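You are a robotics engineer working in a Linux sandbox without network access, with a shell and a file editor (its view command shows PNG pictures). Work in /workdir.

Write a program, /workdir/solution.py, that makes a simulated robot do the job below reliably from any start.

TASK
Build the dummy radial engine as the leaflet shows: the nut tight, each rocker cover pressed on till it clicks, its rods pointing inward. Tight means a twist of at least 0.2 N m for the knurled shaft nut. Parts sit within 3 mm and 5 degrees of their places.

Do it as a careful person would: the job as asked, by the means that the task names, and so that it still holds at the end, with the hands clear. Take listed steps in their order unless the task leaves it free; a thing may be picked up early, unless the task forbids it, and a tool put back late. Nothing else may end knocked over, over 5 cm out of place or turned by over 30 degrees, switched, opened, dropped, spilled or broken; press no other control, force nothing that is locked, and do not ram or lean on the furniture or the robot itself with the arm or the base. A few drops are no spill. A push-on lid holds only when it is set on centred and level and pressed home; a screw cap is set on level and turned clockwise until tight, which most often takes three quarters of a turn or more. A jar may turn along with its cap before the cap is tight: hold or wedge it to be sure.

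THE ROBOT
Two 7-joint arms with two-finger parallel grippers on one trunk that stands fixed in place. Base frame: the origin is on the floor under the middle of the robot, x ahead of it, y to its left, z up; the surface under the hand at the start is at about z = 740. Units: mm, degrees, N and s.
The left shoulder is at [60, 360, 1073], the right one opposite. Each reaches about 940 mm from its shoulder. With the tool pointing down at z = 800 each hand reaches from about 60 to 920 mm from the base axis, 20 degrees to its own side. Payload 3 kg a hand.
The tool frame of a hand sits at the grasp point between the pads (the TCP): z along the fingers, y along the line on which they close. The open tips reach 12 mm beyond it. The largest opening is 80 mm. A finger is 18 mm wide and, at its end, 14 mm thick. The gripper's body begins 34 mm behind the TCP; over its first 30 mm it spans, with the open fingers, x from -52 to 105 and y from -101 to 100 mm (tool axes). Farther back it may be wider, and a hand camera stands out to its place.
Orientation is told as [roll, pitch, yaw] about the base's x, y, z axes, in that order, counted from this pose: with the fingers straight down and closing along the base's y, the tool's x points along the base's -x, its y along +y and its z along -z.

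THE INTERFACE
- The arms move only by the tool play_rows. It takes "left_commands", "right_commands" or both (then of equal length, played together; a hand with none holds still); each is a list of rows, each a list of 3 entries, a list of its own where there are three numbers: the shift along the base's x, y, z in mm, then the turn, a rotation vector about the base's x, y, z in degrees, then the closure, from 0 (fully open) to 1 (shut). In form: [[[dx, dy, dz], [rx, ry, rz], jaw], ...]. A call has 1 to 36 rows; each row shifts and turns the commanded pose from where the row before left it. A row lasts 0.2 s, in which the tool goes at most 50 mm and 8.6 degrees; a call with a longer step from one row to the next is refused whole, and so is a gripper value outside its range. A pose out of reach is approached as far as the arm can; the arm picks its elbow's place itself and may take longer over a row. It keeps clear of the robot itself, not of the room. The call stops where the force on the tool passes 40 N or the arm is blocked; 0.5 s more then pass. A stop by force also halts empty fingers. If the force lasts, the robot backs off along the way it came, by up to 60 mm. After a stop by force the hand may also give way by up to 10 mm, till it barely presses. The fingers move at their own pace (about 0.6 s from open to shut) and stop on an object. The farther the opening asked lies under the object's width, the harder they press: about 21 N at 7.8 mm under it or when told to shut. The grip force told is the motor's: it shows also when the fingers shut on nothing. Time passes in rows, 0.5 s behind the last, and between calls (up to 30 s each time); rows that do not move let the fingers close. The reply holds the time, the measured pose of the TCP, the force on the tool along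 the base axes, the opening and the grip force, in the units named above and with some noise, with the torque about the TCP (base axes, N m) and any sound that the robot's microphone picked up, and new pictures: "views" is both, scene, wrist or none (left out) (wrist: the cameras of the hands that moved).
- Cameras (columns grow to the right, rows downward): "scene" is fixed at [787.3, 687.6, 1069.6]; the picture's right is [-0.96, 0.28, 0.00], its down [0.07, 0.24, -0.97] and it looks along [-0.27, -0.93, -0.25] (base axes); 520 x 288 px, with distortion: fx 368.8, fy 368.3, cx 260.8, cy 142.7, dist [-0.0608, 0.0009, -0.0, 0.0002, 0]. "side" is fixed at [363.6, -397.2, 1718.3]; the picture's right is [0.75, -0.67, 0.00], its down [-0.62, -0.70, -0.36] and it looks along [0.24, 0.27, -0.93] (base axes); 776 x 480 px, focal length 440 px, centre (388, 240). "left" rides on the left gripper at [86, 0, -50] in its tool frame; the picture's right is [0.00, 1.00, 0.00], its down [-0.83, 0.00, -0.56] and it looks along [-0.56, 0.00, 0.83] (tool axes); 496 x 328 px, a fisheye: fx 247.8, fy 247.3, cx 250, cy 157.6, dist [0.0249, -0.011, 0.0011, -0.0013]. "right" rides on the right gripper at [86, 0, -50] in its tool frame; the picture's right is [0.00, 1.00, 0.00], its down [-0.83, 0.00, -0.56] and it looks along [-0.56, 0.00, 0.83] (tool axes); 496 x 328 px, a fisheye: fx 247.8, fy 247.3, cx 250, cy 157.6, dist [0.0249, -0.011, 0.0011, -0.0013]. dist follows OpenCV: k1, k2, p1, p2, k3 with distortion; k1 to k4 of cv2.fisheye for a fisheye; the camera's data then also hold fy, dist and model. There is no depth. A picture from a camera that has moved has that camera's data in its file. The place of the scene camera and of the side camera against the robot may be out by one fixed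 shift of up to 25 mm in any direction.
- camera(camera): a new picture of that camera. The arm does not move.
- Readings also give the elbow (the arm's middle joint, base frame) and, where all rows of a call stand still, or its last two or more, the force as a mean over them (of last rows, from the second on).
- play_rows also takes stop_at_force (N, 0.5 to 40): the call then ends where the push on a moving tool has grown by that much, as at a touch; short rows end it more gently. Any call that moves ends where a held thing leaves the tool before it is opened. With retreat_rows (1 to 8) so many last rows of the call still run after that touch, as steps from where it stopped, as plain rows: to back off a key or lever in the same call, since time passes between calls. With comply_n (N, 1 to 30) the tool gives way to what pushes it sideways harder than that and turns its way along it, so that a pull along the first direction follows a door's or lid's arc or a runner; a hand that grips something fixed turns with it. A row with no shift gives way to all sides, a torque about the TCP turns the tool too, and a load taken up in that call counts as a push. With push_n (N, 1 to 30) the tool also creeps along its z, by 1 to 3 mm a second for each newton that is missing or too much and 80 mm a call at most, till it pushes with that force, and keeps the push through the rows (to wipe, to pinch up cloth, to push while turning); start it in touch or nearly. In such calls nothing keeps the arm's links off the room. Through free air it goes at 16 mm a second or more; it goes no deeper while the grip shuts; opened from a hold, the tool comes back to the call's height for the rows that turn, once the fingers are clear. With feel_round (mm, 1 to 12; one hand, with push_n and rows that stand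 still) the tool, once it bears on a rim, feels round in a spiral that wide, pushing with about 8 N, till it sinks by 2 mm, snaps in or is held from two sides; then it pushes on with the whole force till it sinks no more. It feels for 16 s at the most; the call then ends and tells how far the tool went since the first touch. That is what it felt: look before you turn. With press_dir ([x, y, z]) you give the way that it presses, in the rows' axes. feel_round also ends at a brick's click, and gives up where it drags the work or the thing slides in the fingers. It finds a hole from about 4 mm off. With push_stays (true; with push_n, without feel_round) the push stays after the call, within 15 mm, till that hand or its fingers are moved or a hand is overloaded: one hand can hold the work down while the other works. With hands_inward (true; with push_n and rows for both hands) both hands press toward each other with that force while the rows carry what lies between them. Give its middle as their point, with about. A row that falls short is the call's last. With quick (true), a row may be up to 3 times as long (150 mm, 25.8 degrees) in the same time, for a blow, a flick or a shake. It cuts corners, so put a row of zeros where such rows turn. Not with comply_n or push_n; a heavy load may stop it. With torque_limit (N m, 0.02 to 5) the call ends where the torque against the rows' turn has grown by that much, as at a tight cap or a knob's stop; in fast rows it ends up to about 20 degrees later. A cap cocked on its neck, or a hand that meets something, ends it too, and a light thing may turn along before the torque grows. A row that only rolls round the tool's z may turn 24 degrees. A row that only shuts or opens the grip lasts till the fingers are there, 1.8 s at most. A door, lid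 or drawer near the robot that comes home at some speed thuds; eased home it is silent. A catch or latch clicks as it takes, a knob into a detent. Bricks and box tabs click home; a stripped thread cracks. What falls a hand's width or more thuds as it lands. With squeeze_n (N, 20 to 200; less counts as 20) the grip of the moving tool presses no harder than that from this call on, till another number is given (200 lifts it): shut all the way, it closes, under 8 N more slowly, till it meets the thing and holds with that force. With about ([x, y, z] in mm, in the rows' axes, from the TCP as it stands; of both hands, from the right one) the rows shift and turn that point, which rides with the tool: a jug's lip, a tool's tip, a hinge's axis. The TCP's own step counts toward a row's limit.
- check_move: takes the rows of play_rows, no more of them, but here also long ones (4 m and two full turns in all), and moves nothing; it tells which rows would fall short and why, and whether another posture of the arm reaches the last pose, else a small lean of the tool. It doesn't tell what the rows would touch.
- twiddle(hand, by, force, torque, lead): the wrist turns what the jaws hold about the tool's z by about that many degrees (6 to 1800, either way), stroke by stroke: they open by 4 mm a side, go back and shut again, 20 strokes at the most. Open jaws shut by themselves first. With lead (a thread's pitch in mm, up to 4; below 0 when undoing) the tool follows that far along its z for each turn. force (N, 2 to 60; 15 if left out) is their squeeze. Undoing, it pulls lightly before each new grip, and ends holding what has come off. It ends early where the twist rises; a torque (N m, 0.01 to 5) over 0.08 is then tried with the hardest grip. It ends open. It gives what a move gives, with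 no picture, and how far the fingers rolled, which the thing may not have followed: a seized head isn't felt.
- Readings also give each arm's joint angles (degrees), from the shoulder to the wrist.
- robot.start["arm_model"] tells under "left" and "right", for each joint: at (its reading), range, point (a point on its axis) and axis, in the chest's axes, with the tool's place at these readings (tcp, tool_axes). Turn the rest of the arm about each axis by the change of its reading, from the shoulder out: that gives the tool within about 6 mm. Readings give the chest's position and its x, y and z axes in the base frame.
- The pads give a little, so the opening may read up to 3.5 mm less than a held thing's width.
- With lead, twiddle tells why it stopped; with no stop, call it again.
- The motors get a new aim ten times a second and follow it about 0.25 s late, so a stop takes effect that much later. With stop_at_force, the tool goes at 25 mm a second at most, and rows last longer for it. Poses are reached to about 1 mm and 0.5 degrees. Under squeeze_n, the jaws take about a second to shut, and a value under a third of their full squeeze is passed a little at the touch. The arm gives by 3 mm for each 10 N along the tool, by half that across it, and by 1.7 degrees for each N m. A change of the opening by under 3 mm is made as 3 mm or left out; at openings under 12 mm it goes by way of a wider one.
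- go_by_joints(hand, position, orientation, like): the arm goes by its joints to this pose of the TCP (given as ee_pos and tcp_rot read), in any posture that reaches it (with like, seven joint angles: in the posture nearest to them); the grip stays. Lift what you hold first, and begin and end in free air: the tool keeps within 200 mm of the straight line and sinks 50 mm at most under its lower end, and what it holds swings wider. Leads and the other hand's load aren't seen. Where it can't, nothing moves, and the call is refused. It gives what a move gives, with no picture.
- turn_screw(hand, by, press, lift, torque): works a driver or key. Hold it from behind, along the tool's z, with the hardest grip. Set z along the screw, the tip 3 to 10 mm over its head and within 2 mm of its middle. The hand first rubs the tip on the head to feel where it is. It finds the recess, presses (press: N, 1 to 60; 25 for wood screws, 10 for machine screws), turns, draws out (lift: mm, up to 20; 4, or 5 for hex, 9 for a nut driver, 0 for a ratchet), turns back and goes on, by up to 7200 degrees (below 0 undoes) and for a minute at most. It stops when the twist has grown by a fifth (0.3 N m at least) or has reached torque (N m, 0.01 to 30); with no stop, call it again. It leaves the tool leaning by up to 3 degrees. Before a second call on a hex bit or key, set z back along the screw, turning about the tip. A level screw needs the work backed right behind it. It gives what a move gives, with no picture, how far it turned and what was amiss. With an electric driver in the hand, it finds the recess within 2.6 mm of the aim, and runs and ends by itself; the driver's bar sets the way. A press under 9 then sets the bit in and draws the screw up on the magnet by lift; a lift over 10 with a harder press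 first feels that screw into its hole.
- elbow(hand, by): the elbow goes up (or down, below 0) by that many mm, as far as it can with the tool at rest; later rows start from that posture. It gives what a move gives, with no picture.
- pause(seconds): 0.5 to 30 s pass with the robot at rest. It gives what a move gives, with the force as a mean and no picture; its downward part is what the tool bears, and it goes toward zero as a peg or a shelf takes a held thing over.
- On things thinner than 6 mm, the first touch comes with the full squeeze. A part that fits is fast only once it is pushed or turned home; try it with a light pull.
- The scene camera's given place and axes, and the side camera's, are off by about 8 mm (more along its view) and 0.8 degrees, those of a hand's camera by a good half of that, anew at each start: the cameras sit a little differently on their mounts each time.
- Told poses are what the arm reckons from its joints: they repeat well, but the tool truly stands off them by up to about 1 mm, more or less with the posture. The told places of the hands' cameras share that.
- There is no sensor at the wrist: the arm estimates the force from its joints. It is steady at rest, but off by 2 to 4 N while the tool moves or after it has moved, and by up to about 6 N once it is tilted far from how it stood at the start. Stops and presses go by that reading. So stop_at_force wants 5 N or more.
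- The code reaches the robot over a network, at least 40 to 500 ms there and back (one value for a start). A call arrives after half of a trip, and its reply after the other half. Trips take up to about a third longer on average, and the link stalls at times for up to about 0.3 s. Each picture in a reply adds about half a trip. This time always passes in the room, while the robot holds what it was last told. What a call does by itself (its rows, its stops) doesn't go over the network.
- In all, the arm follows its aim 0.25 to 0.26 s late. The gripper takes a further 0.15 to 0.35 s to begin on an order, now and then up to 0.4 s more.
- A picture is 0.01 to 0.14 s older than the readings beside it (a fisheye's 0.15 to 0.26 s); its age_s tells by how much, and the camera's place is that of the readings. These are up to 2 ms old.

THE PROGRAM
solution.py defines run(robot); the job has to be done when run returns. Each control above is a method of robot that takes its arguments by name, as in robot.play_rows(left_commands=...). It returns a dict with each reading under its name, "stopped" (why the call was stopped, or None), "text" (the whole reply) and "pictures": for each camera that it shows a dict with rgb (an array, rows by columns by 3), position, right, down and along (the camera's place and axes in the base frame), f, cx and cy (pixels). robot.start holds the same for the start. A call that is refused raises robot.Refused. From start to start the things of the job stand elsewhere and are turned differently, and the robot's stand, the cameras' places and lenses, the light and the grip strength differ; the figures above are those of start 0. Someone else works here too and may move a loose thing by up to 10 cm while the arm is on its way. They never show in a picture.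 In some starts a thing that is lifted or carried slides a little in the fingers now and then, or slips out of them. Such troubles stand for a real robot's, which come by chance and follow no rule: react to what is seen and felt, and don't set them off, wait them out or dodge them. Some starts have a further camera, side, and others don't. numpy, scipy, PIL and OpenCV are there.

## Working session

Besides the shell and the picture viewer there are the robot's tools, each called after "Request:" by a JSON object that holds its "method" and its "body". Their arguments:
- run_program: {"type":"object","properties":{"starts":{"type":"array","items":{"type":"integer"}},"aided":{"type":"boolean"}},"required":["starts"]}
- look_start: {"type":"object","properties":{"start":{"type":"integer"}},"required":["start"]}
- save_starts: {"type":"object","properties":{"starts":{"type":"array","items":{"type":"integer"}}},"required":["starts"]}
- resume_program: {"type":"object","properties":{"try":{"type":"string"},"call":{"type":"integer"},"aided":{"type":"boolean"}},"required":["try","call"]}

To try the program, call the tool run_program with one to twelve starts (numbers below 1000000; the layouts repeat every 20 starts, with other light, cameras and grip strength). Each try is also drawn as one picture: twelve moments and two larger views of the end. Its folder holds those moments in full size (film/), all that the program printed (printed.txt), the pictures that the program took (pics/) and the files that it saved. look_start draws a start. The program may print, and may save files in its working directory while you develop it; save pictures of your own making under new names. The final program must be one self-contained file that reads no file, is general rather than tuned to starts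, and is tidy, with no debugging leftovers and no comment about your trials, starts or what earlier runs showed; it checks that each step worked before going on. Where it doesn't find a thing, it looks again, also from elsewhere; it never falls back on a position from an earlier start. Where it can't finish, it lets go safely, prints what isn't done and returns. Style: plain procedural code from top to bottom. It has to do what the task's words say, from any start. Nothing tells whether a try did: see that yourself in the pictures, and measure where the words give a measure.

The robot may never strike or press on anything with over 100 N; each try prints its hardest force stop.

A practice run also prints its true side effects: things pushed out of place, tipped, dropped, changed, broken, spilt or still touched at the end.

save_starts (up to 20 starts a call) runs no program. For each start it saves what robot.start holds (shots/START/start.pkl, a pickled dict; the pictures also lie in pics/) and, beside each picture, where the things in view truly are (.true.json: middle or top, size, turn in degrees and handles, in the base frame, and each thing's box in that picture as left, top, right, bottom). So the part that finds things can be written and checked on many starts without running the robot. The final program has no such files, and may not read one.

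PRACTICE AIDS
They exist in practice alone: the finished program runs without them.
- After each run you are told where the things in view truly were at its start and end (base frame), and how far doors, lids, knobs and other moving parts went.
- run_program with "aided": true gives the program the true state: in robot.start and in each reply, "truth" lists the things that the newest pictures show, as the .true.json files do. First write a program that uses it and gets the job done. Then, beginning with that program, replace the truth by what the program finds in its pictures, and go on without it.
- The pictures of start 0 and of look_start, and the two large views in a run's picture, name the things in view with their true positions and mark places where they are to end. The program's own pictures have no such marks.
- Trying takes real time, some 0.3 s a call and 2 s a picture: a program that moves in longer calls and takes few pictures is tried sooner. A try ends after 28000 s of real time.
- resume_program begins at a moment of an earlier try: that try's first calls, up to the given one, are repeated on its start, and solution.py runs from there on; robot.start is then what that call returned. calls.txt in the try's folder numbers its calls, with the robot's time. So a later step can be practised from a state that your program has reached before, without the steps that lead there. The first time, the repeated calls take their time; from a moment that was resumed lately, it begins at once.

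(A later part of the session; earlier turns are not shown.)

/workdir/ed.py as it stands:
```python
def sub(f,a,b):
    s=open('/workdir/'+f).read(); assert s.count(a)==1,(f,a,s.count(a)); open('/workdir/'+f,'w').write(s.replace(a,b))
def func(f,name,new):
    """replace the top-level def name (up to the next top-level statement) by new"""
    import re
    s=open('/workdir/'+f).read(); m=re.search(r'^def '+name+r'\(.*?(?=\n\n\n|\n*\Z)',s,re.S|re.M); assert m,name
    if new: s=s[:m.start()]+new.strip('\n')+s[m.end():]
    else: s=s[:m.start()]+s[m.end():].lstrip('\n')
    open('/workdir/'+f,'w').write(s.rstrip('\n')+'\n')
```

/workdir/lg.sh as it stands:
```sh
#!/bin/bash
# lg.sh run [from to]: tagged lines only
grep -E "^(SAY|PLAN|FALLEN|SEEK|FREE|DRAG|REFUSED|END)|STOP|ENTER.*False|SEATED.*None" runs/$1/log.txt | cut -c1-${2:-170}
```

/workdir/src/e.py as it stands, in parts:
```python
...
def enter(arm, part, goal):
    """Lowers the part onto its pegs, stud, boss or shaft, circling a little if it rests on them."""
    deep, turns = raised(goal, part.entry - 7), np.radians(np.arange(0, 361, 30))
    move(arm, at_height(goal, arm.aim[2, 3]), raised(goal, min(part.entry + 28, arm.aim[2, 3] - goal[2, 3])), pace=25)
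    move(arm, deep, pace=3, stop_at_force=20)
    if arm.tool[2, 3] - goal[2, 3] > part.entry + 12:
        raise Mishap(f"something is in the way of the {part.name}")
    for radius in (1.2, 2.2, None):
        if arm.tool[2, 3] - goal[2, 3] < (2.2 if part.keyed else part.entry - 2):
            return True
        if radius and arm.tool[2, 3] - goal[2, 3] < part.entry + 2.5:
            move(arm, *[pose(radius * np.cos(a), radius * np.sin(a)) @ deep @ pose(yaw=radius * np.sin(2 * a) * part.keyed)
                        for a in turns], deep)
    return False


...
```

```bash
cd /workdir; for s in 123 125 127 128 130; do echo == $s; grep -B9 -A1 "did not close well" runs/026_start$s/log.txt | cut -c1-170; done; echo; grep -B6 -A2 "passed its limit" runs/026_start127/log.txt | cut -c1-200
```

```text
== 123
PLAN cylinder right hold 0 cost 0 w 28/42 tilt 0 from [607.47  88.07 740.  ] 7 seat 3
#216 532.1 r4 [602.7, -67.7, 915.0] [-0.1, 0.4, -85.4] op 41.6 0.0 F [0.4, -0.9, -0.4] T 0.02  
#217 539.0 rJ [586.5, 85.7, 915.2] [-0.1, 0.0, -173.2] op 41.6 0.0 F [-0.9, -0.3, 1.3] T -0.06   [39, 34, 1, 93, -1, 53, -146]
#218 540.9 r6 [586.8, 85.3, 830.9] [-0.1, 0.0, -173.2] op 41.6 0.1 F [0.0, 0.1, 0.4] T 0.14 PIC 
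   fit cylinder q 0.74 [0.36 0.95 0.   0.   0.   0.44] at [607.72  89.06 740.  ] 7.0
#219 542.2 r1 [587.0, 86.3, 801.2] [-0.1, 0.0, -173.2] op 41.6 0.0 F [-0.9, 0.2, 0.5] T -0.11  
#220 545.3 r12 [586.2, 86.7, 755.2] [-0.1, 0.0, -173.2] op 41.6 0.0 F [-0.3, -0.1, -0.2] T 0.06  
#221 546.8 r2 [586.5, 86.2, 755.4] [-0.1, 0.0, -173.2] op 0.0 21.3 F [0.1, -0.2, -0.6] T 0.03  
#222 548.5 r2 [586.5, 86.2, 755.4] [-0.1, 0.0, -173.2] op 41.9 0.1 F [-0.2, -0.2, -0.4] T 0.03  
SAY Looking again: the fingers did not close well on a cylinder
#223 550.5 r6 [586.7, 86.6, 914.4] [-0.1, 0.0, -173.2] op 41.9 0.0 F [-0.6, -0.1, 0.8] T -0.02  
== 125
PLAN rocker cover right hold 0 cost 0 w 30/44 tilt 0 from [ 372.07 -230.97  740.  ] -30 seat 1
#374 721.9 r3 [562.7, -87.3, 915.2] [-0.1, 0.1, -40.1] op 80.0 0.1 F [-0.3, -1.6, -0.9] T -0.02  
#375 727.4 rJ [419.9, -230.9, 915.5] [-0.1, 0.1, 150.2] op 80.0 0.0 F [-0.7, -0.2, -0.9] T -0.04   [23, -12, -3, 159, -1, 33, -130]
#376 729.5 r6 [371.9, -230.9, 829.1] [-0.1, 0.1, 150.2] op 44.0 0.1 F [-0.3, 0.3, 1.7] T 0.1 PIC 
   fit rocker cover q 0.95 [-0.96  0.7   0.    0.    0.    0.86] at [ 371.58 -229.89  740.  ] -28.9
#377 730.7 r1 [372.1, -229.9, 799.2] [-0.1, 0.1, 151.2] op 44.0 0.0 F [0.2, -0.2, 2.1] T 0.13  
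#378 733.9 r12 [371.3, -229.5, 753.5] [-0.1, 0.1, 151.1] op 44.0 0.0 F [-1.2, -0.2, 0.7] T 0.09  
#379 735.5 r2 [371.2, -229.5, 753.5] [-0.1, 0.1, 151.2] op 0.0 17.9 F [-1.2, -0.1, 0.6] T 0.09  
#380 737.0 r2 [371.2, -229.5, 753.5] [-0.1, 0.1, 151.2] op 43.9 0.1 F [-1.3, -0.2, 0.7] T 0.1  
SAY Looking again: the fingers did not close well on a rocker cover
#381 739.3 r7 [420.2, -229.5, 914.1] [0.0, 0.0, 151.2] op 43.9 0.1 F [-1.3, -0.7, -0.1] T 0.03  
== 127
PLAN cylinder right hold 0 cost 0 w 28/42 tilt 0 from [533.28  87.1  740.  ] 22 seat -1
#75 140.8 r4 [551.3, -82.6, 915.4] [0.1, 0.0, -129.5] op 42.5 0.1 F [-0.3, 0.7, -0.2] T -0.08  
#76 142.7 rJ [513.6, 79.8, 914.5] [-0.2, -0.1, -158.0] op 42.5 0.1 F [0.0, -1.5, 0.2] T -0.04   [42, 25, 2, 108, -1, 47, -157]
#77 144.5 r6 [514.0, 79.1, 831.4] [-0.2, 0.0, -157.9] op 42.5 0.0 F [0.5, 2.2, 0.1] T 0.07 PIC 
   fit cylinder q 0.70 [ 0.4  -0.94  0.    0.    0.    0.08] at [534.    86.38 740.  ] 22.1
#78 145.5 r1 [515.0, 79.0, 801.8] [-0.2, 0.0, -157.9] op 42.5 0.1 F [-0.8, -0.9, -1.1] T -0.03  
#79 148.5 r12 [515.0, 79.0, 755.1] [-0.2, 0.0, -157.9] op 42.5 0.0 F [-0.4, 0.0, 0.8] T 0.11  
#80 150.0 r2 [515.0, 79.0, 755.2] [-0.2, 0.0, -157.9] op 0.0 30.0 F [-0.3, 0.1, 0.8] T 0.1  
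#81 151.6 r2 [515.0, 79.0, 755.1] [-0.2, 0.0, -157.9] op 41.7 0.1 F [-0.2, 0.0, 0.7] T 0.11  
SAY Looking again: the fingers did not close well on a cylinder
#82 153.5 r6 [514.6, 79.1, 914.8] [-0.2, 0.0, -157.9] op 41.7 0.1 F [0.1, -0.3, -1.3] T -0.03  
== 128
PLAN cylinder left hold 0 cost 0 w 28/42 tilt 0 from [519.76 192.31 740.  ] 2 seat -3
#175 446.0 l2 [508.2, 131.6, 915.2] [0.1, -0.1, -179.8] op 79.8 0.1 F [0.4, 0.5, 0.2] T 0.01  
#176 447.2 lJ [498.7, 191.9, 914.7] [0.1, 0.0, -178.0] op 79.8 0.0 F [0.7, 0.9, 0.1] T 0.13   [20, 2, 1, 143, 0, 36, -157]
#177 449.3 l6 [498.6, 192.2, 831.5] [0.0, -0.1, -178.1] op 41.8 0.1 F [0.9, 0.3, 1.5] T 0.13 PIC 
   fit cylinder q 0.61 [ 0.05  0.17  0.    0.    0.   -0.28] at [519.81 192.48 740.  ] 1.6
#178 450.8 l1 [498.8, 191.9, 801.5] [0.0, -0.1, -178.1] op 41.8 0.1 F [0.5, 0.0, 0.7] T 0.11  
#179 454.1 l12 [498.6, 191.8, 755.1] [0.0, -0.1, -178.1] op 41.8 0.1 F [1.9, 2.0, 1.3] T 0.26  
#180 455.8 l2 [498.6, 191.8, 755.3] [0.0, -0.1, -178.6] op 0.0 17.1 F [1.6, 1.4, 0.9] T 0.19  
#181 457.5 l2 [498.6, 191.8, 755.3] [0.0, -0.1, -178.6] op 41.8 0.0 F [1.5, 1.5, 1.0] T 0.2  
SAY Looking again: the fingers did not close well on a cylinder
#182 459.7 l6 [498.8, 192.3, 914.9] [0.0, 0.0, -178.6] op 41.8 0.0 F [1.5, 1.3, 0.8] T 0.11  
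== 130
PLAN rocker cover right hold 0 cost 0 w 30/44 tilt 0 from [ 614.79 -372.83  740.  ] -2 seat 2
#364 782.4 r4 [746.5, -81.1, 915.5] [-0.2, 0.2, -178.6] op 44.1 0.0 F [-0.1, 0.3, -0.3] T -0.03  
#365 785.1 rJ [614.5, -373.1, 914.7] [-0.1, -0.1, 177.8] op 44.1 0.2 F [0.9, 0.9, -0.5] T -0.02   [-3, 14, 2, 126, 0, 40, -179]
#366 787.2 r6 [614.7, -372.6, 829.3] [-0.1, -0.1, 177.8] op 44.1 0.0 F [0.3, 1.4, 0.3] T 0.03 PIC 
   fit rocker cover q 0.97 [-0.48  0.29  0.    0.    0.    0.91] at [ 614.32 -372.52  740.  ] -1.2
#367 788.6 r1 [614.5, -372.5, 799.9] [-0.1, 0.0, 178.9] op 44.1 0.0 F [-0.3, 1.3, 0.1] T 0.03  
#368 791.9 r12 [614.1, -372.2, 753.1] [-0.1, -0.1, 178.8] op 44.1 0.1 F [1.0, 0.6, 0.1] T -0.03  
#369 793.8 r2 [614.1, -372.1, 753.0] [-0.1, -0.1, 178.8] op 0.0 28.9 F [1.1, 0.4, 0.3] T 0.0  
#370 795.8 r2 [614.1, -372.1, 753.0] [-0.1, -0.1, 178.8] op 44.2 0.0 F [1.1, 0.4, 0.2] T 0.0  
SAY Looking again: the fingers did not close well on a rocker cover
#371 798.0 r6 [614.1, -372.3, 914.8] [-0.1, -0.1, 178.8] op 44.2 0.0 F [0.4, 1.7, -0.8] T 0.07  

   fit rocker cover q 0.82 [-0.79 -0.08  0.45 -0.03 -0.32 -0.17] at [439.72 -84.4  860.02] 144.5
   fit rocker cover q 0.85 [-0.69 -0.1   0.52 -0.14 -1.44 -0.21] at [439.65 -84.33 860.09] 144.5
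   fit engine q 0.72 [-0.02 -0.29 -0.3  -0.12 -0.2   0.1 ] at [ 510.41 -134.26  739.7 ] 42.2
   fit cylinder q 0.52 [ 1.64  0.36 -0.    0.    0.   -0.18] at [437.5  -83.75 759.99] 144.8
#463 908.3 r3 [437.1, -82.9, 831.8] [0.2, 15.4, 145.3] op 29.2 40.8 F [0.2, -0.4, -1.0] T 0.0  
#464 911.6 r12 [437.1, -82.9, 803.4] [0.3, 15.4, 145.3] op 29.2 41.3 F [-2.1, -2.5, -0.1] T 0.25  STOP stopped in row 12 (right hand): the force on the tool changed by as much as was asked; the comman
#465 912.7 r14 [436.9, -82.6, 799.2] [0.1, 14.9, 145.7] op 29.2 40.2 F [-2.3, -2.3, 0.6] T 0.18  STOP stopped in row 3 (right hand): the force on the tool passed its limit at 40 N (the readings are fr
ENTER rocker cover True height -0.6 err [-0.03  0.48  0.49]
#466 914.1 r2 [437.2, -82.2, 799.4] [0.1, 15.0, 145.7] op 44.2 0.1 F [-1.8, -2.3, -0.9] T 0.18  
```

```bash
cd /workdir && cat > nutlog.py <<'E'
import sys,re,numpy as np
for run in sys.argv[1:]:
    L=open(f'runs/{run}/log.txt').read().split('\n')
    i1=next(i for i,l in enumerate(L) if 'The nut took' in l)
    i0=max(i for i,l in enumerate(L[:i1]) if 'fit engine' in l)
    print('==',run,L[i1]); cur=[];ops=[];g=0
    for l in L[i0+3:i1]:
        m=re.match(r'#(\d+) \S+ .(\d+) \[.*?\] \[.*?, .*?, (.*?)\] op (\S+) (\S+) F \[.*?\] T (\S+)',l)
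        if not m: continue
        if float(m[4])<60 and float(m[4])>35 or l is L[i1-1]:
            if l is L[i1-1]: cur.append(float(m[6])); ops.append(float(m[4]))
            print('  g%.0f'%g,' '.join('%.2f'%c for c in cur),'| op',min(ops),max(ops)); cur=[];ops=[]
        else: cur.append(float(m[6])); ops.append(float(m[4])); g=float(m[5])
E
python3 nutlog.py 026_start125 026_start126 026_start128 026_start130 026_start132 026_start123| cut -c1-200
```

```text
== 026_start125 SAY The nut took a twist of 0.24 N m.
  g0 0.04 0.11 0.13 0.17 0.13 0.13 0.06 0.14 0.10 0.13 0.15 | op 79.6 79.6
  g25 0.03 0.20 0.06 0.04 0.19 0.14 | op 26.4 26.4
  g25 0.03 0.11 0.14 0.10 0.02 0.10 | op 25.9 25.9
  g25 -0.01 -0.02 0.04 0.17 0.14 0.01 | op 26.3 26.3
  g25 0.15 0.09 0.02 0.05 0.00 0.19 | op 26.2 26.2
  g25 0.07 0.12 0.09 0.07 0.13 0.03 | op 25.7 25.9
  g25 0.10 0.03 0.09 0.02 0.12 0.07 | op 26.2 26.3
  g25 0.13 0.07 0.00 0.15 0.04 0.10 | op 26.3 26.3
  g25 0.12 0.08 -0.01 0.14 0.10 0.16 | op 25.9 25.9
  g25 0.12 0.03 0.12 0.02 0.05 0.06 | op 26.2 26.2
  g25 0.16 0.21 0.12 0.02 0.31 0.34 | op 25.7 26.3
  g25 -0.15 -0.05 0.12 0.37 0.39 0.37 0.23 0.29 0.19 0.27 0.29 0.28 0.10 0.18 0.19 0.12 0.10 0.20 0.28 0.29 0.41 | op 25.7 26.3
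  g26 -0.05 -0.02 0.11 0.21 0.37 0.26 0.22 0.24 0.26 0.32 0.26 0.23 0.24 0.24 0.21 0.12 0.13 0.08 0.17 0.26 0.43 | op 25.7 26.3
  g25 -0.08 0.12 -0.04 0.15 0.18 0.21 0.31 0.39 0.28 0.17 0.30 0.28 0.23 0.15 0.07 0.11 0.16 0.14 0.16 0.22 0.32 | op 25.7 26.3
== 026_start126 SAY The nut took a twist of 0.24 N m.
  g0 0.17 0.12 0.15 0.13 0.06 0.05 0.08 0.09 0.13 0.19 0.12 | op 79.9 79.9
  g25 0.14 0.21 0.13 0.21 0.09 0.11 | op 26.3 26.3
  g25 0.14 0.14 0.08 0.09 0.09 0.18 | op 26.6 26.6
  g25 0.16 0.11 0.07 0.21 0.12 0.01 | op 25.9 25.9
  g25 0.18 0.10 0.07 0.15 0.07 0.04 | op 25.9 25.9
  g25 0.02 0.06 0.10 0.09 -0.05 0.11 | op 26.3 26.3
  g25 0.02 0.05 0.12 0.10 0.05 0.04 | op 25.9 25.9
  g25 0.07 0.28 0.13 0.11 0.25 0.09 | op 26.3 26.3
  g26 -0.05 0.04 0.04 0.00 0.12 0.12 | op 26.3 26.3
  g25 0.07 0.19 0.28 0.13 0.13 0.06 | op 25.6 25.6
  g25 0.28 0.34 0.40 0.28 0.36 0.24 | op 25.6 26.3
  g25 0.12 0.31 0.27 0.16 0.16 0.10 0.06 0.10 0.07 0.07 0.09 0.27 0.31 0.39 0.41 0.37 0.42 0.38 0.33 0.35 0.29 | op 25.6 26.3
  g25 0.08 0.28 0.22 0.24 0.20 0.22 0.20 0.21 0.17 0.16 0.00 0.00 0.11 0.19 0.39 0.33 0.34 0.22 0.26 0.30 0.34 | op 25.6 26.3
== 026_start128 SAY The nut took a twist of 0.25 N m.
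  g0 -0.06 -0.15 -0.04 -0.06 -0.12 -0.10 -0.06 0.01 -0.04 -0.10 0.00 | op 80.0 80.0
  g22 -0.20 -0.04 -0.01 -0.13 0.01 -0.12 | op 26.7 26.7
  g22 -0.04 0.00 0.02 -0.04 -0.04 -0.08 | op 26.0 26.0
  g22 -0.03 -0.07 -0.06 -0.06 -0.19 -0.14 | op 26.0 26.0
  g22 0.13 -0.08 -0.17 -0.20 -0.07 -0.07 | op 26.5 26.5
  g22 -0.13 -0.10 -0.13 -0.07 0.08 -0.04 | op 26.0 26.0
  g22 -0.09 -0.13 -0.09 -0.05 -0.06 -0.10 | op 25.8 25.8
  g22 -0.12 -0.10 -0.03 0.10 -0.09 0.01 | op 26.5 26.5
  g22 -0.10 -0.22 -0.08 -0.02 -0.07 -0.05 | op 26.2 26.2
  g22 -0.19 -0.13 -0.05 -0.05 -0.04 -0.10 | op 25.8 25.8
  g22 -0.01 -0.07 0.08 0.16 0.18 0.16 | op 25.6 26.2
  g21 0.01 0.20 0.25 0.22 0.12 0.10 0.21 0.18 0.12 0.12 0.08 -0.05 0.02 -0.08 -0.04 -0.08 0.13 0.23 0.20 0.19 0.20 | op 25.6 26.2
  g22 -0.09 0.13 0.14 0.12 0.08 0.09 0.09 0.16 0.17 0.06 0.02 -0.10 -0.07 -0.03 -0.06 -0.21 -0.04 0.17 0.18 0.18 0.18 | op 25.6 26.2
== 026_start130 SAY The nut took a twist of 0.28 N m.
  g0 0.10 0.00 -0.10 0.02 0.05 0.04 0.07 0.01 0.08 0.10 0.11 | op 79.9 79.9
  g37 0.03 0.00 0.06 0.05 -0.02 0.06 | op 26.3 26.3
  g37 -0.07 0.06 0.01 0.00 0.10 0.03 | op 25.8 25.8
  g37 0.03 -0.03 0.07 0.09 -0.12 -0.04 | op 26.0 26.0
  g37 0.02 -0.01 -0.01 -0.05 0.00 0.07 | op 26.0 26.0
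  g37 -0.04 -0.02 0.12 0.03 0.02 0.00 | op 25.6 25.6
  g37 0.02 -0.03 0.11 0.04 0.13 0.11 | op 26.0 26.0
  g37 0.03 0.03 -0.01 0.11 0.11 0.06 | op 26.0 26.0
  g37 0.11 -0.05 0.02 0.06 -0.06 -0.02 | op 25.6 25.6
  g37 -0.01 0.09 -0.01 0.09 0.01 -0.04 | op 26.0 26.0
  g37 0.06 0.14 0.44 0.14 0.28 0.44 | op 25.5 26.0
  g37 0.01 0.08 0.18 0.18 0.27 0.44 0.30 0.34 0.33 0.38 0.32 0.28 0.28 0.19 0.19 0.11 0.09 0.06 0.08 0.31 0.27 | op 25.5 26.0
  g36 -0.02 0.13 -0.04 0.13 0.15 0.30 0.33 0.27 0.31 0.26 0.34 0.33 0.27 0.30 0.24 0.04 0.22 0.03 0.10 0.17 0.23 | op 25.5 26.0
== 026_start132 SAY The nut took a twist of 0.30 N m.
  g0 0.02 -0.01 0.07 0.02 0.01 -0.01 0.02 -0.02 -0.01 0.02 0.13 | op 80.0 80.0
  g31 0.06 -0.06 -0.06 0.17 0.09 0.02 | op 25.8 25.8
  g31 -0.03 0.04 0.04 0.02 -0.03 -0.14 | op 26.2 26.2
  g31 0.01 0.02 -0.05 0.06 -0.01 0.04 | op 26.2 26.2
  g31 0.10 -0.02 0.06 0.01 0.05 -0.01 | op 25.6 25.6
  g31 -0.08 -0.07 -0.10 0.04 0.07 0.06 | op 26.1 26.1
  g31 -0.09 0.00 0.02 0.00 0.05 -0.02 | op 26.2 26.2
  g31 -0.08 -0.09 -0.08 0.00 -0.11 0.04 | op 25.6 25.6
  g31 0.02 0.14 -0.04 0.09 -0.01 -0.07 | op 26.1 26.1
  g30 -0.09 -0.06 -0.06 -0.04 -0.02 -0.18 | op 26.2 26.2
  g31 0.05 0.16 0.24 0.02 0.04 -0.04 | op 25.6 26.1
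  g31 0.02 0.06 0.04 -0.01 -0.09 -0.05 0.04 0.11 0.27 0.31 0.22 0.18 0.25 0.17 0.06 0.06 -0.03 0.00 -0.05 -0.06 -0.02 | op 25.6 26.2
  g31 0.02 0.12 0.08 0.07 0.03 -0.01 0.13 0.23 0.26 0.31 0.32 0.24 0.17 0.15 0.07 0.14 0.08 -0.03 0.04 0.02 0.00 | op 25.6 26.2
== 026_start123 SAY The nut took a twist of 0.32 N m.
  g0 0.05 0.02 -0.03 0.02 0.03 0.12 0.05 0.04 0.02 -0.01 0.01 | op 79.6 79.6
  g26 -0.08 0.11 0.08 0.07 0.12 0.09 | op 26.5 26.5
  g27 0.14 0.13 0.05 0.13 0.18 0.13 | op 26.3 26.3
  g27 0.07 0.05 0.07 -0.09 0.08 0.24 | op 25.7 25.7
  g26 0.06 0.07 0.00 0.16 0.15 0.20 | op 26.3 26.3
  g27 0.03 0.01 0.17 0.28 0.13 0.12 | op 26.3 26.3
  g27 -0.08 0.01 0.16 0.07 0.07 0.03 | op 25.7 25.7
  g26 0.04 0.11 0.11 0.03 0.07 0.22 | op 26.3 26.3
  g27 0.14 0.18 0.22 0.18 0.09 0.19 | op 26.3 26.3
  g27 0.00 0.07 0.09 0.06 0.03 -0.01 | op 25.7 25.7
  g27 0.20 0.18 0.15 0.22 0.22 0.18 | op 25.6 26.3
  g27 0.13 0.30 0.37 0.33 0.34 0.32 0.24 0.23 0.16 0.12 0.15 0.23 0.33 0.37 0.49 0.53 0.47 | op 25.6 26.3
  g27 0.12 0.21 0.11 0.09 0.11 0.14 0.14 0.10 0.06 0.09 0.00 -0.01 0.12 0.30 0.38 0.45 0.40 0.38 0.26 0.26 0.17 | op 25.6 26.3
```

```bash
cd /workdir && export OMP_NUM_THREADS=1 OPENBLAS_NUM_THREADS=1 && python3 - <<'E'
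from ed import *
sub('src/e.py','''                        for a in turns], deep)''','''                        for a in turns], deep, pace=2.5)''')
E
python3 mk.py; for s in 123 128 132; do echo == $s; ./lg.sh 026_start$s 150 | grep -A7 "slipped" | grep -v "^#"; done
```

```text
== 123
SAY Looking again: the cylinder slipped out of the fingers
FALLEN cylinder q 0.73 spot [588.59 -54.2  779.72] at [592.41 -56.19 777.17] [-177.  -10.  -23.] tilt 170
SEEK cylinder [588.36 -54.07 783.09] True
PLAN cylinder right hold [  0. -20. 150.] cost 92 w 31/45 tilt 170 from [608.87 -63.78 789.89] -23 RELAY
FREE [ 576.   -362.    788.23] [   0.   76. -135.] tilt 75 fall 22
FALLEN cylinder q 0.70 spot [ 593.99 -330.48  757.47] at [ 599.7  -317.93  755.73] [145.  -6.  72.] tilt 145
SEEK cylinder [ 578.92 -356.23  752.  ] True
PLAN cylinder right hold [  0. -20. 170.] cost 66 w 68/80 tilt 145 from [ 600.48 -298.05  765.45] 72 RELAY
--
SAY Looking again: the gear housing slipped out of the fingers
FALLEN gear housing q 0.98 spot [677.88 191.25 754.31] at [678.84 190.8  751.44] [-0.  0. -0.] tilt 1
SEEK gear housing [677.74 190.6  752.  ] True
PLAN gear housing left hold 0 cost 0 w 44/58 tilt 0 from [677.94 190.83 740.  ] 0 seat 0
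PLAN shaft nut right hold 0 cost 0 w 26/40 tilt 0 from [ 647.02 -355.21  740.  ] 0 seat 1
SAY The nut took a twist of 0.32 N m.
PLAN rocker cover right hold 0 cost 0 w 30/44 tilt 0 from [ 470.47 -398.04  740.  ] -6 seat -3
PLAN rocker cover right hold 0 cost 0 w 30/44 tilt 0 from [ 661.04 -439.59  740.  ] 10 seat 3
== 128
SAY Looking again: the cylinder slipped out of the fingers
FALLEN cylinder q 0.69 spot [499.25 192.36 756.82] at [499.77 191.71 749.32] [-0.  0.  2.] tilt 0
SEEK cylinder [498.56 191.65 754.  ] True
PLAN cylinder left hold 0 cost 0 w 28/42 tilt 0 from [519.76 192.31 740.  ] 2 seat -3
SAY Looking again: the fingers did not close well on a cylinder
FALLEN cylinder q 0.70 spot [541.22 279.06 756.44] at [542.8  278.37 749.  ] [-0. -0.  3.] tilt 0
SEEK cylinder [541.34 278.41 754.  ] True
PLAN cylinder left hold 0 cost 0 w 28/42 tilt 0 from [598.05 115.46 740.  ] 5 seat -3
--
SAY Looking again: the rocker cover slipped out of the fingers
FALLEN rocker cover q 0.90 spot [ 717.71 -232.1   749.92] at [ 717.73 -230.8   746.31] [ 1. -0.  7.] tilt 1
SEEK rocker cover [ 717.67 -231.09  747.  ] True
PLAN rocker cover right hold 6 cost 6 w 16/30 tilt 0 from [ 717.74 -230.73  740.  ] 7 seat 3
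SAY The engine is built.
END cpu 181
== 132
SAY Looking again: the crankcase front slipped out of the fingers
FALLEN crankcase front q 0.81 spot [562.02  79.27 758.67] at [562.74  79.51 750.29] [-1.  1. -1.] tilt 1
SEEK crankcase front [561.62  79.76 768.  ] True
PLAN crankcase front right hold 0 cost 0 w 40/54 tilt 0 from [561.24  79.66 740.  ] -1 seat 0
PLAN ignition ring right hold 0 cost 0 w 59/73 tilt 0 from [ 589.76 -442.04  740.  ] 0 seat 0
PLAN gear housing right hold 0 cost 0 w 44/58 tilt 0 from [532.61 199.32 740.  ] 60 seat 4
PLAN shaft nut right hold 0 cost 0 w 26/40 tilt 0 from [ 459.1  -496.23  740.  ] -120 seat 1
SAY The nut took a twist of 0.30 N m.
```

Request:
{"method": "run_program", "body": {"starts": [133,134,135,137,138,139,131,124]}}

```text
start 133: the program ran to its end; ended at 787 s after 426 calls; force stops 0; side effects: none; picture: runs/027_start133/film.png
truly, at the start (base frame, mm): engine backplate middle [496.0, -79.0, 787.0], turned -86.0 degrees; finned cylinder middle [334.0, -49.0, 755.0], turned 10.0 degrees; finned cylinder middle [429.0, 70.0, 755.0], turned -1.0 degrees; finned cylinder middle [335.0, 52.0, 755.0], turned 8.0 degrees; finned cylinder middle [518.0, 66.0, 755.0], turned -13.0 degrees; finned cylinder middle [434.0, 139.0, 755.0], turned -2.0 degrees; finned cylinder middle [418.0, 198.0, 755.0], turned -4.0 degrees; finned cylinder middle [347.0, 304.0, 755.0], turned 10.0 degrees; crankcase front middle [671.0, 242.0, 754.0], turned -124.0 degrees; ignition ring middle [535.0, -388.0, 744.0], turned -71.0 degrees; gear housing middle [543.0, 150.0, 752.0], turned -41.0 degrees; rocker cover middle [333.0, -150.0, 746.0], turned -16.0 degrees; rocker cover middle [537.0, -271.0, 746.0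], turned 15.0 degrees; rocker cover middle [335.0, -216.0, 746.0], turned -17.0 degrees; rocker cover middle [435.0, -226.0, 746.0], turned 2.0 degrees; rocker cover middle [387.0, -283.0, 746.0], turned -19.0 degrees
truly, at the end (base frame, mm): engine backplate middle [495.0, -78.0, 787.0], turned -89.0 degrees; finned cylinder middle [559.0, -78.0, 775.0], turned 1.0 degrees; finned cylinder middle [535.0, -127.0, 775.0], turned -51.0 degrees; finned cylinder middle [534.0, -29.0, 775.0], turned 53.0 degrees; finned cylinder middle [439.0, -106.0, 775.0], turned -154.0 degrees; finned cylinder middle [482.0, -140.0, 775.0], turned -102.0 degrees; finned cylinder middle [439.0, -52.0, 775.0], turned 155.0 degrees; finned cylinder middle [481.0, -17.0, 775.0], turned 104.0 degrees; crankcase front middle [495.0, -78.0, 782.0], turned 125.0 degrees; ignition ring middle [495.0, -77.0, 786.0], turned -122.0 degrees; gear housing middle [495.0, -78.0, 808.0], turned -94.0 degrees; rocker cover middle [537.0, -24.0, 790.0], turned 52.0 degrees; rocker cover middle [481.0, -145.0, 790.0], turned -103.0 degrees; rocker cover middle [539.0, -131.0, 790.0], turned -51.0 degrees; rocker cover middle [434.0, -109.0, 790.0], turned -154.0 degrees; rocker cover middle [480.0, -12.0, 790.0], turned 103.0 degrees
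#313 The nut took a twist of 0.46 N m.
#426 The engine is built.

start 134: the program ran to its end; ended at 1770 s after 745 calls; force stops 0; side effects: none; picture: runs/027_start134/film.png
truly, at the start (base frame, mm): engine backplate middle [440.0, -134.0, 787.0], turned -94.0 degrees; finned cylinder middle [347.0, 14.0, 755.0], turned 20.0 degrees; finned cylinder middle [450.0, 21.0, 755.0], turned -7.0 degrees; finned cylinder middle [337.0, 82.0, 755.0], turned -10.0 degrees; finned cylinder middle [459.0, 82.0, 755.0], turned 2.0 degrees; finned cylinder middle [309.0, 144.0, 755.0], turned 7.0 degrees; finned cylinder middle [438.0, 140.0, 755.0], turned 6.0 degrees; finned cylinder middle [401.0, 206.0, 755.0], turned 30.0 degrees; crankcase front middle [562.0, 94.0, 754.0], turned -62.0 degrees; ignition ring middle [464.0, -495.0, 744.0], turned -112.0 degrees; gear housing middle [571.0, 215.0, 752.0], turned -11.0 degrees; rocker cover middle [314.0, -283.0, 746.0], turned 13.0 degrees; rocker cover middle [525.0, -276.0, 746.0], turned 5.0 degrees; rocker cover middle [372.0, -345.0, 746.0], turned 3.0 degrees; rocker cover middle [445.0, -288.0, 746.0], turned 1.0 degrees; rocker cover middle [347.0, -401.0, 746.0], turned -11.0 degrees
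truly, at the end (base frame, mm): engine backplate middle [440.0, -134.0, 787.0], turned -95.0 degrees; finned cylinder middle [431.0, -72.0, 775.0], turned 98.0 degrees; finned cylinder middle [381.0, -157.0, 775.0], turned -159.0 degrees; finned cylinder middle [483.0, -89.0, 775.0], turned 47.0 degrees; finned cylinder middle [386.0, -103.0, 775.0], turned 149.0 degrees; finned cylinder middle [503.0, -139.0, 775.0], turned -4.0 degrees; finned cylinder middle [475.0, -187.0, 775.0], turned -57.0 degrees; finned cylinder middle [421.0, -194.0, 775.0], turned -108.0 degrees; crankcase front middle [440.0, -135.0, 782.0], turned -77.0 degrees; ignition ring middle [441.0, -135.0, 786.0], turned 3.0 degrees; gear housing middle [440.0, -135.0, 808.0], turned -93.0 degrees; rocker cover middle [419.0, -200.0, 790.0], turned -107.0 degrees; rocker cover middle [478.0, -191.0, 790.0], turned -57.0 degrees; rocker cover middle [508.0, -140.0, 790.0], turned -4.0 degrees; rocker cover middle [381.0, -100.0, 790.0], turned 149.0 degrees; rocker cover middle [487.0, -84.0, 790.0], turned 46.0 degrees
#95 Looking again: the fingers did not close well on a cylinder
#191 Looking again: the cylinder slipped out of the fingers
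#278 Looking again: the crankcase front slipped out of the fingers
#373 Looking again: the shaft nut slipped out of the fingers
#567 The nut took a twist of 0.22 N m.
#578 Looking again: the rocker cover slipped out of the fingers
#745 The engine is built.

start 135: the program ran to its end; ended at 329 s after 176 calls; force stops 0; side effects: none; picture: runs/027_start135/film.png
truly, at the start (base frame, mm): engine backplate middle [444.0, -75.0, 787.0], turned -88.0 degrees; finned cylinder middle [320.0, 77.0, 755.0], turned 0.0 degrees; finned cylinder middle [473.0, 66.0, 755.0], turned 5.0 degrees; finned cylinder middle [360.0, 132.0, 755.0], turned 3.0 degrees; finned cylinder middle [455.0, 133.0, 755.0], turned 14.0 degrees; finned cylinder middle [360.0, 187.0, 755.0], turned -8.0 degrees; finned cylinder middle [459.0, 210.0, 755.0], turned -18.0 degrees; finned cylinder middle [357.0, 252.0, 755.0], turned 17.0 degrees; crankcase front middle [603.0, 149.0, 754.0], turned 120.0 degrees; ignition ring middle [621.0, -384.0, 744.0], turned 173.0 degrees; gear housing middle [460.0, 290.0, 752.0], turned -77.0 degrees; rocker cover middle [307.0, -216.0, 746.0], turned -10.0 degrees; rocker cover middle [559.0, -252.0, 746.0], turned 30.0 degrees; rocker cover middle [344.0, -270.0, 746.0], turned 7.0 degrees; rocker cover middle [435.0, -235.0, 746.0], turned 27.0 degrees; rocker cover middle [314.0, -333.0, 746.0], turned -40.0 degrees
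truly, at the end (base frame, mm): engine backplate middle [444.0, -75.0, 787.0], turned -88.0 degrees; finned cylinder middle [320.0, 77.0, 755.0], turned 0.0 degrees; finned cylinder middle [473.0, 66.0, 755.0], turned 5.0 degrees; finned cylinder middle [360.0, 132.0, 755.0], turned 3.0 degrees; finned cylinder middle [455.0, 133.0, 755.0], turned 14.0 degrees; finned cylinder middle [360.0, 187.0, 755.0], turned -8.0 degrees; finned cylinder middle [459.0, 210.0, 755.0], turned -18.0 degrees; finned cylinder middle [357.0, 252.0, 755.0], turned 17.0 degrees; crankcase front middle [603.0, 149.0, 754.0], turned 120.0 degrees; ignition ring middle [621.0, -384.0, 744.0], turned 173.0 degrees; gear housing middle [460.0, 290.0, 752.0], turned -77.0 degrees; rocker cover middle [307.0, -216.0, 746.0], turned -10.0 degrees; rocker cover middle [559.0, -252.0, 746.0], turned 30.0 degrees; rocker cover middle [344.0, -270.0, 746.0], turned 7.0 degrees; rocker cover middle [435.0, -235.0, 746.0], turned 27.0 degrees; rocker cover middle [314.0, -333.0, 746.0], turned -40.0 degrees
#30 Looking again: the plate is not where it was
#54 Looking again: the plate is not where it was
#78 Looking again: the plate is not where it was
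#102 Looking again: the plate is not where it was
#126 Looking again: the plate is not where it was
#150 Looking again: the plate is not where it was
#174 Looking again: the plate is not where it was
#174 Stopping: too much went wrong
#176 Not done: 7 x cylinder not mounted; 1 x crankcase front not mounted; 1 x ignition ring not mounted; 1 x gear housing not mounted; 1 x shaft nut not mounted; 7 x rocker cover not mounted; the nut is not tight

start 137: the program ran to its end; ended at 981 s after 487 calls; force stops 0; side effects: none; picture: runs/027_start137/film.png
truly, at the start (base frame, mm): engine backplate middle [541.0, -85.0, 787.0], turned 176.0 degrees; finned cylinder middle [378.0, 61.0, 755.0], turned 15.0 degrees; finned cylinder middle [548.0, 68.0, 755.0], turned -5.0 degrees; finned cylinder middle [405.0, 134.0, 755.0], turned 2.0 degrees; finned cylinder middle [492.0, 126.0, 755.0], turned 12.0 degrees; finned cylinder middle [391.0, 193.0, 755.0], turned 14.0 degrees; finned cylinder middle [484.0, 206.0, 755.0], turned -14.0 degrees; finned cylinder middle [425.0, 295.0, 755.0], turned 1.0 degrees; crankcase front middle [610.0, 164.0, 754.0], turned 148.0 degrees; ignition ring middle [535.0, -456.0, 744.0], turned -115.0 degrees; gear housing middle [680.0, 272.0, 752.0], turned 124.0 degrees; rocker cover middle [388.0, -157.0, 746.0], turned -17.0 degrees; rocker cover middle [551.0, -229.0, 746.0], turned -2.0 degrees; rocker cover middle [379.0, -294.0, 746.0], turned -4.0 degrees; rocker cover middle [470.0, -235.0, 746.0], turned 14.0 degrees; rocker cover middle [420.0, -352.0, 746.0], turned -13.0 degrees
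truly, at the end (base frame, mm): engine backplate middle [540.0, -83.0, 787.0], turned 172.0 degrees; finned cylinder middle [576.0, -31.0, 775.0], turned 55.0 degrees; finned cylinder middle [486.0, -115.0, 775.0], turned -150.0 degrees; finned cylinder middle [531.0, -145.0, 775.0], turned -98.0 degrees; finned cylinder middle [584.0, -129.0, 775.0], turned -47.0 degrees; finned cylinder middle [521.0, -23.0, 775.0], turned 107.0 degrees; finned cylinder middle [603.0, -78.0, 775.0], turned 5.0 degrees; finned cylinder middle [481.0, -61.0, 775.0], turned 159.0 degrees; crankcase front middle [540.0, -83.0, 782.0], turned 49.0 degrees; ignition ring middle [540.0, -82.0, 786.0], turned -110.0 degrees; gear housing middle [540.0, -83.0, 808.0], turned -29.0 degrees; rocker cover middle [520.0, -18.0, 790.0], turned 107.0 degrees; rocker cover middle [530.0, -151.0, 790.0], turned -98.0 degrees; rocker cover middle [579.0, -27.0, 790.0], turned 57.0 degrees; rocker cover middle [476.0, -59.0, 790.0], turned 159.0 degrees; rocker cover middle [609.0, -78.0, 790.0], turned 3.0 degrees
#182 Looking again: the right arm was stopped on its way
#358 The nut took a twist of 0.36 N m.
#487 The engine is built.

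start 138: the program ran to its end; ended at 1196 s after 513 calls; force stops 1, the hardest at 40 N; side effects: none; picture: runs/027_start138/film.png
truly, at the start (base frame, mm): engine backplate middle [450.0, -81.0, 787.0], turned -90.0 degrees; finned cylinder middle [377.0, 59.0, 755.0], turned 15.0 degrees; finned cylinder middle [500.0, 55.0, 755.0], turned -6.0 degrees; finned cylinder middle [402.0, 127.0, 755.0], turned -5.0 degrees; finned cylinder middle [488.0, 110.0, 755.0], turned 5.0 degrees; finned cylinder middle [494.0, 265.0, 755.0], turned 4.0 degrees; finned cylinder middle [520.0, 207.0, 755.0], turned -3.0 degrees; finned cylinder middle [407.0, 207.0, 755.0], turned 35.0 degrees; crankcase front middle [636.0, 159.0, 754.0], turned 177.0 degrees; ignition ring middle [518.0, -447.0, 744.0], turned 24.0 degrees; gear housing middle [691.0, 245.0, 752.0], turned 129.0 degrees; rocker cover middle [372.0, -229.0, 746.0], turned -41.0 degrees; rocker cover middle [592.0, -224.0, 746.0], turned 15.0 degrees; rocker cover middle [354.0, -298.0, 746.0], turned -4.0 degrees; rocker cover middle [456.0, -254.0, 746.0], turned 6.0 degrees; rocker cover middle [427.0, -340.0, 746.0], turned -5.0 degrees
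truly, at the end (base frame, mm): engine backplate middle [450.0, -82.0, 787.0], turned -89.0 degrees; finned cylinder middle [513.0, -81.0, 775.0], turned -1.0 degrees; finned cylinder middle [393.0, -110.0, 775.0], turned -154.0 degrees; finned cylinder middle [435.0, -21.0, 775.0], turned 104.0 degrees; finned cylinder middle [437.0, -144.0, 775.0], turned -102.0 degrees; finned cylinder middle [490.0, -131.0, 775.0], turned -50.0 degrees; finned cylinder middle [393.0, -55.0, 775.0], turned 156.0 degrees; finned cylinder middle [489.0, -32.0, 775.0], turned 51.0 degrees; crankcase front middle [450.0, -82.0, 782.0], turned 176.0 degrees; ignition ring middle [450.0, -82.0, 786.0], turned 137.0 degrees; gear housing middle [450.0, -82.0, 808.0], turned 128.0 degrees; rocker cover middle [388.0, -53.0, 790.0], turned 156.0 degrees; rocker cover middle [434.0, -15.0, 790.0], turned 103.0 degrees; rocker cover middle [494.0, -135.0, 790.0], turned -50.0 degrees; rocker cover middle [388.0, -112.0, 790.0], turned -153.0 degrees; rocker cover middle [493.0, -28.0, 790.0], turned 53.0 degrees
#352 The nut took a twist of 0.42 N m.
#417 Looking again: the hand met something on its way to a rocker cover
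#513 The engine is built.

start 139: the program ran to its end; ended at 1878 s after 748 calls; force stops 0; side effects: none; picture: runs/027_start139/film.png
truly, at the start (base frame, mm): engine backplate middle [557.0, -86.0, 787.0], turned -84.0 degrees; finned cylinder middle [372.0, 25.0, 755.0], turned 4.0 degrees; finned cylinder middle [467.0, 69.0, 755.0], turned -19.0 degrees; finned cylinder middle [392.0, 135.0, 755.0], turned -4.0 degrees; finned cylinder middle [513.0, 131.0, 755.0], turned 7.0 degrees; finned cylinder middle [401.0, 197.0, 755.0], turned 8.0 degrees; finned cylinder middle [508.0, 237.0, 755.0], turned 27.0 degrees; finned cylinder middle [477.0, 307.0, 755.0], turned 1.0 degrees; crankcase front middle [635.0, 107.0, 754.0], turned 33.0 degrees; ignition ring middle [374.0, -94.0, 744.0], turned -55.0 degrees; gear housing middle [620.0, 266.0, 752.0], turned -169.0 degrees; rocker cover middle [402.0, -205.0, 746.0], turned -37.0 degrees; rocker cover middle [547.0, -237.0, 746.0], turned 5.0 degrees; rocker cover middle [361.0, -286.0, 746.0], turned 10.0 degrees; rocker cover middle [458.0, -275.0, 746.0], turned -32.0 degrees; rocker cover middle [412.0, -344.0, 746.0], turned 8.0 degrees
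truly, at the end (base frame, mm): engine backplate middle [557.0, -86.0, 787.0], turned -84.0 degrees; finned cylinder middle [620.0, -79.0, 775.0], turned 6.0 degrees; finned cylinder middle [499.0, -65.0, 775.0], turned 161.0 degrees; finned cylinder middle [537.0, -27.0, 775.0], turned 109.0 degrees; finned cylinder middle [591.0, -33.0, 775.0], turned 58.0 degrees; finned cylinder middle [550.0, -148.0, 775.0], turned -97.0 degrees; finned cylinder middle [602.0, -131.0, 775.0], turned -45.0 degrees; finned cylinder middle [477.0, 307.0, 755.0], turned 1.0 degrees; crankcase front middle [635.0, 107.0, 754.0], turned 33.0 degrees; ignition ring middle [374.0, -94.0, 744.0], turned -55.0 degrees; gear housing middle [620.0, 266.0, 752.0], turned -169.0 degrees; rocker cover middle [402.0, -205.0, 746.0], turned -37.0 degrees; rocker cover middle [547.0, -237.0, 746.0], turned 5.0 degrees; rocker cover middle [361.0, -286.0, 746.0], turned 10.0 degrees; rocker cover middle [458.0, -275.0, 746.0], turned -32.0 degrees; rocker cover middle [412.0, -344.0, 746.0], turned 8.0 degrees
#68 Looking again: the fingers did not close well on a cylinder
#139 Looking again: the cylinder slipped out of the fingers
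#322 Looking again: the hand met something on its way to a cylinder
#410 Looking again: the hand met something on its way to a cylinder
#466 Looking again: the hand met something on its way to a cylinder
#522 Looking again: the hand met something on its way to a cylinder
#578 Looking again: the hand met something on its way to a cylinder
#634 Looking again: the hand met something on its way to a cylinder
#690 Looking again: the hand met something on its way to a cylinder
#746 Looking again: the hand met something on its way to a cylinder
#746 Stopping: too much went wrong
#748 Not done: 1 x cylinder not mounted; 1 x crankcase front not mounted; 1 x ignition ring not mounted; 1 x gear housing not mounted; 1 x shaft nut not mounted; 7 x rocker cover not mounted; the nut is not tight

start 131: the program ran to its end; ended at 1003 s after 452 calls; force stops 0; side effects: none; picture: runs/027_start131/film.png
truly, at the start (base frame, mm): engine backplate middle [441.0, -135.0, 787.0], turned -93.0 degrees; finned cylinder middle [317.0, 17.0, 755.0], turned 1.0 degrees; finned cylinder middle [484.0, 17.0, 755.0], turned -6.0 degrees; finned cylinder middle [319.0, 75.0, 755.0], turned -4.0 degrees; finned cylinder middle [419.0, 72.0, 755.0], turned -1.0 degrees; finned cylinder middle [315.0, 143.0, 755.0], turned -8.0 degrees; finned cylinder middle [437.0, 177.0, 755.0], turned -22.0 degrees; finned cylinder middle [339.0, 243.0, 755.0], turned 26.0 degrees; crankcase front middle [590.0, 91.0, 754.0], turned 161.0 degrees; ignition ring middle [549.0, -348.0, 744.0], turned 176.0 degrees; gear housing middle [544.0, 229.0, 752.0], turned -23.0 degrees; rocker cover middle [324.0, -286.0, 746.0], turned -9.0 degrees; rocker cover middle [437.0,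 -286.0, 746.0], turned 3.0 degrees; rocker cover middle [360.0, -340.0, 746.0], turned 7.0 degrees; rocker cover middle [437.0, -346.0, 746.0], turned -2.0 degrees; rocker cover middle [448.0, -469.0, 746.0], turned 20.0 degrees
truly, at the end (base frame, mm): engine backplate middle [447.0, -135.0, 787.0], turned -123.0 degrees; finned cylinder middle [415.0, -82.0, 775.0], turned 122.0 degrees; finned cylinder middle [385.0, -127.0, 775.0], turned 173.0 degrees; finned cylinder middle [453.0, -197.0, 775.0], turned -84.0 degrees; finned cylinder middle [507.0, -115.0, 775.0], turned 17.0 degrees; finned cylinder middle [500.0, -169.0, 775.0], turned -31.0 degrees; finned cylinder middle [469.0, -76.0, 775.0], turned 70.0 degrees; finned cylinder middle [402.0, -179.0, 775.0], turned -136.0 degrees; crankcase front middle [447.0, -134.0, 782.0], turned 128.0 degrees; ignition ring middle [448.0, -134.0, 786.0], turned 144.0 degrees; gear housing middle [447.0, -134.0, 808.0], turned -132.0 degrees; rocker cover middle [379.0, -126.0, 790.0], turned 173.0 degrees; rocker cover middle [454.0, -203.0, 790.0], turned -85.0 degrees; rocker cover middle [471.0, -70.0, 790.0], turned 71.0 degrees; rocker cover middle [505.0, -172.0, 790.0], turned -33.0 degrees; rocker cover middle [412.0, -77.0, 790.0], turned 122.0 degrees
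#319 The nut took a twist of 0.43 N m.
#452 The engine is built.

start 124: the program ran to its end; ended at 827 s after 417 calls; force stops 0; side effects: none; picture: runs/027_start124/film.png
truly, at the start (base frame, mm): engine backplate middle [476.0, -90.0, 787.0], turned 95.0 degrees; finned cylinder middle [358.0, 53.0, 755.0], turned 6.0 degrees; finned cylinder middle [488.0, 66.0, 755.0], turned 7.0 degrees; finned cylinder middle [355.0, 134.0, 755.0], turned -15.0 degrees; finned cylinder middle [581.0, 89.0, 755.0], turned -28.0 degrees; finned cylinder middle [382.0, 198.0, 755.0], turned -4.0 degrees; finned cylinder middle [490.0, 136.0, 755.0], turned -37.0 degrees; finned cylinder middle [443.0, 280.0, 755.0], turned -18.0 degrees; crankcase front middle [751.0, 218.0, 754.0], turned 155.0 degrees; ignition ring middle [643.0, -273.0, 744.0], turned 25.0 degrees; gear housing middle [696.0, 120.0, 752.0], turned -142.0 degrees; rocker cover middle [411.0, -239.0, 746.0], turned -6.0 degrees; rocker cover middle [520.0, -234.0, 746.0], turned -3.0 degrees; rocker cover middle [405.0, -296.0, 746.0], turned -20.0 degrees; rocker cover middle [501.0, -287.0, 746.0], turned -7.0 degrees; rocker cover middle [473.0, -415.0, 746.0], turned -20.0 degrees
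truly, at the end (base frame, mm): engine backplate middle [476.0, -90.0, 787.0], turned 95.0 degrees; finned cylinder middle [485.0, -28.0, 775.0], turned 82.0 degrees; finned cylinder middle [441.0, -142.0, 775.0], turned -125.0 degrees; finned cylinder middle [496.0, -150.0, 775.0], turned -72.0 degrees; finned cylinder middle [535.0, -113.0, 775.0], turned -21.0 degrees; finned cylinder middle [433.0, -44.0, 775.0], turned 132.0 degrees; finned cylinder middle [531.0, -58.0, 775.0], turned 30.0 degrees; finned cylinder middle [414.0, -95.0, 775.0], turned -175.0 degrees; crankcase front middle [477.0, -90.0, 782.0], turned 82.0 degrees; ignition ring middle [477.0, -91.0, 786.0], turned -49.0 degrees; gear housing middle [477.0, -91.0, 808.0], turned -35.0 degrees; rocker cover middle [408.0, -96.0, 790.0], turned -176.0 degrees; rocker cover middle [438.0, -147.0, 790.0], turned -125.0 degrees; rocker cover middle [430.0, -40.0, 790.0], turned 134.0 degrees; rocker cover middle [498.0, -156.0, 790.0], turned -73.0 degrees; rocker cover middle [536.0, -56.0, 790.0], turned 30.0 degrees
#308 The nut took a twist of 0.43 N m.
#417 The engine is built.
```

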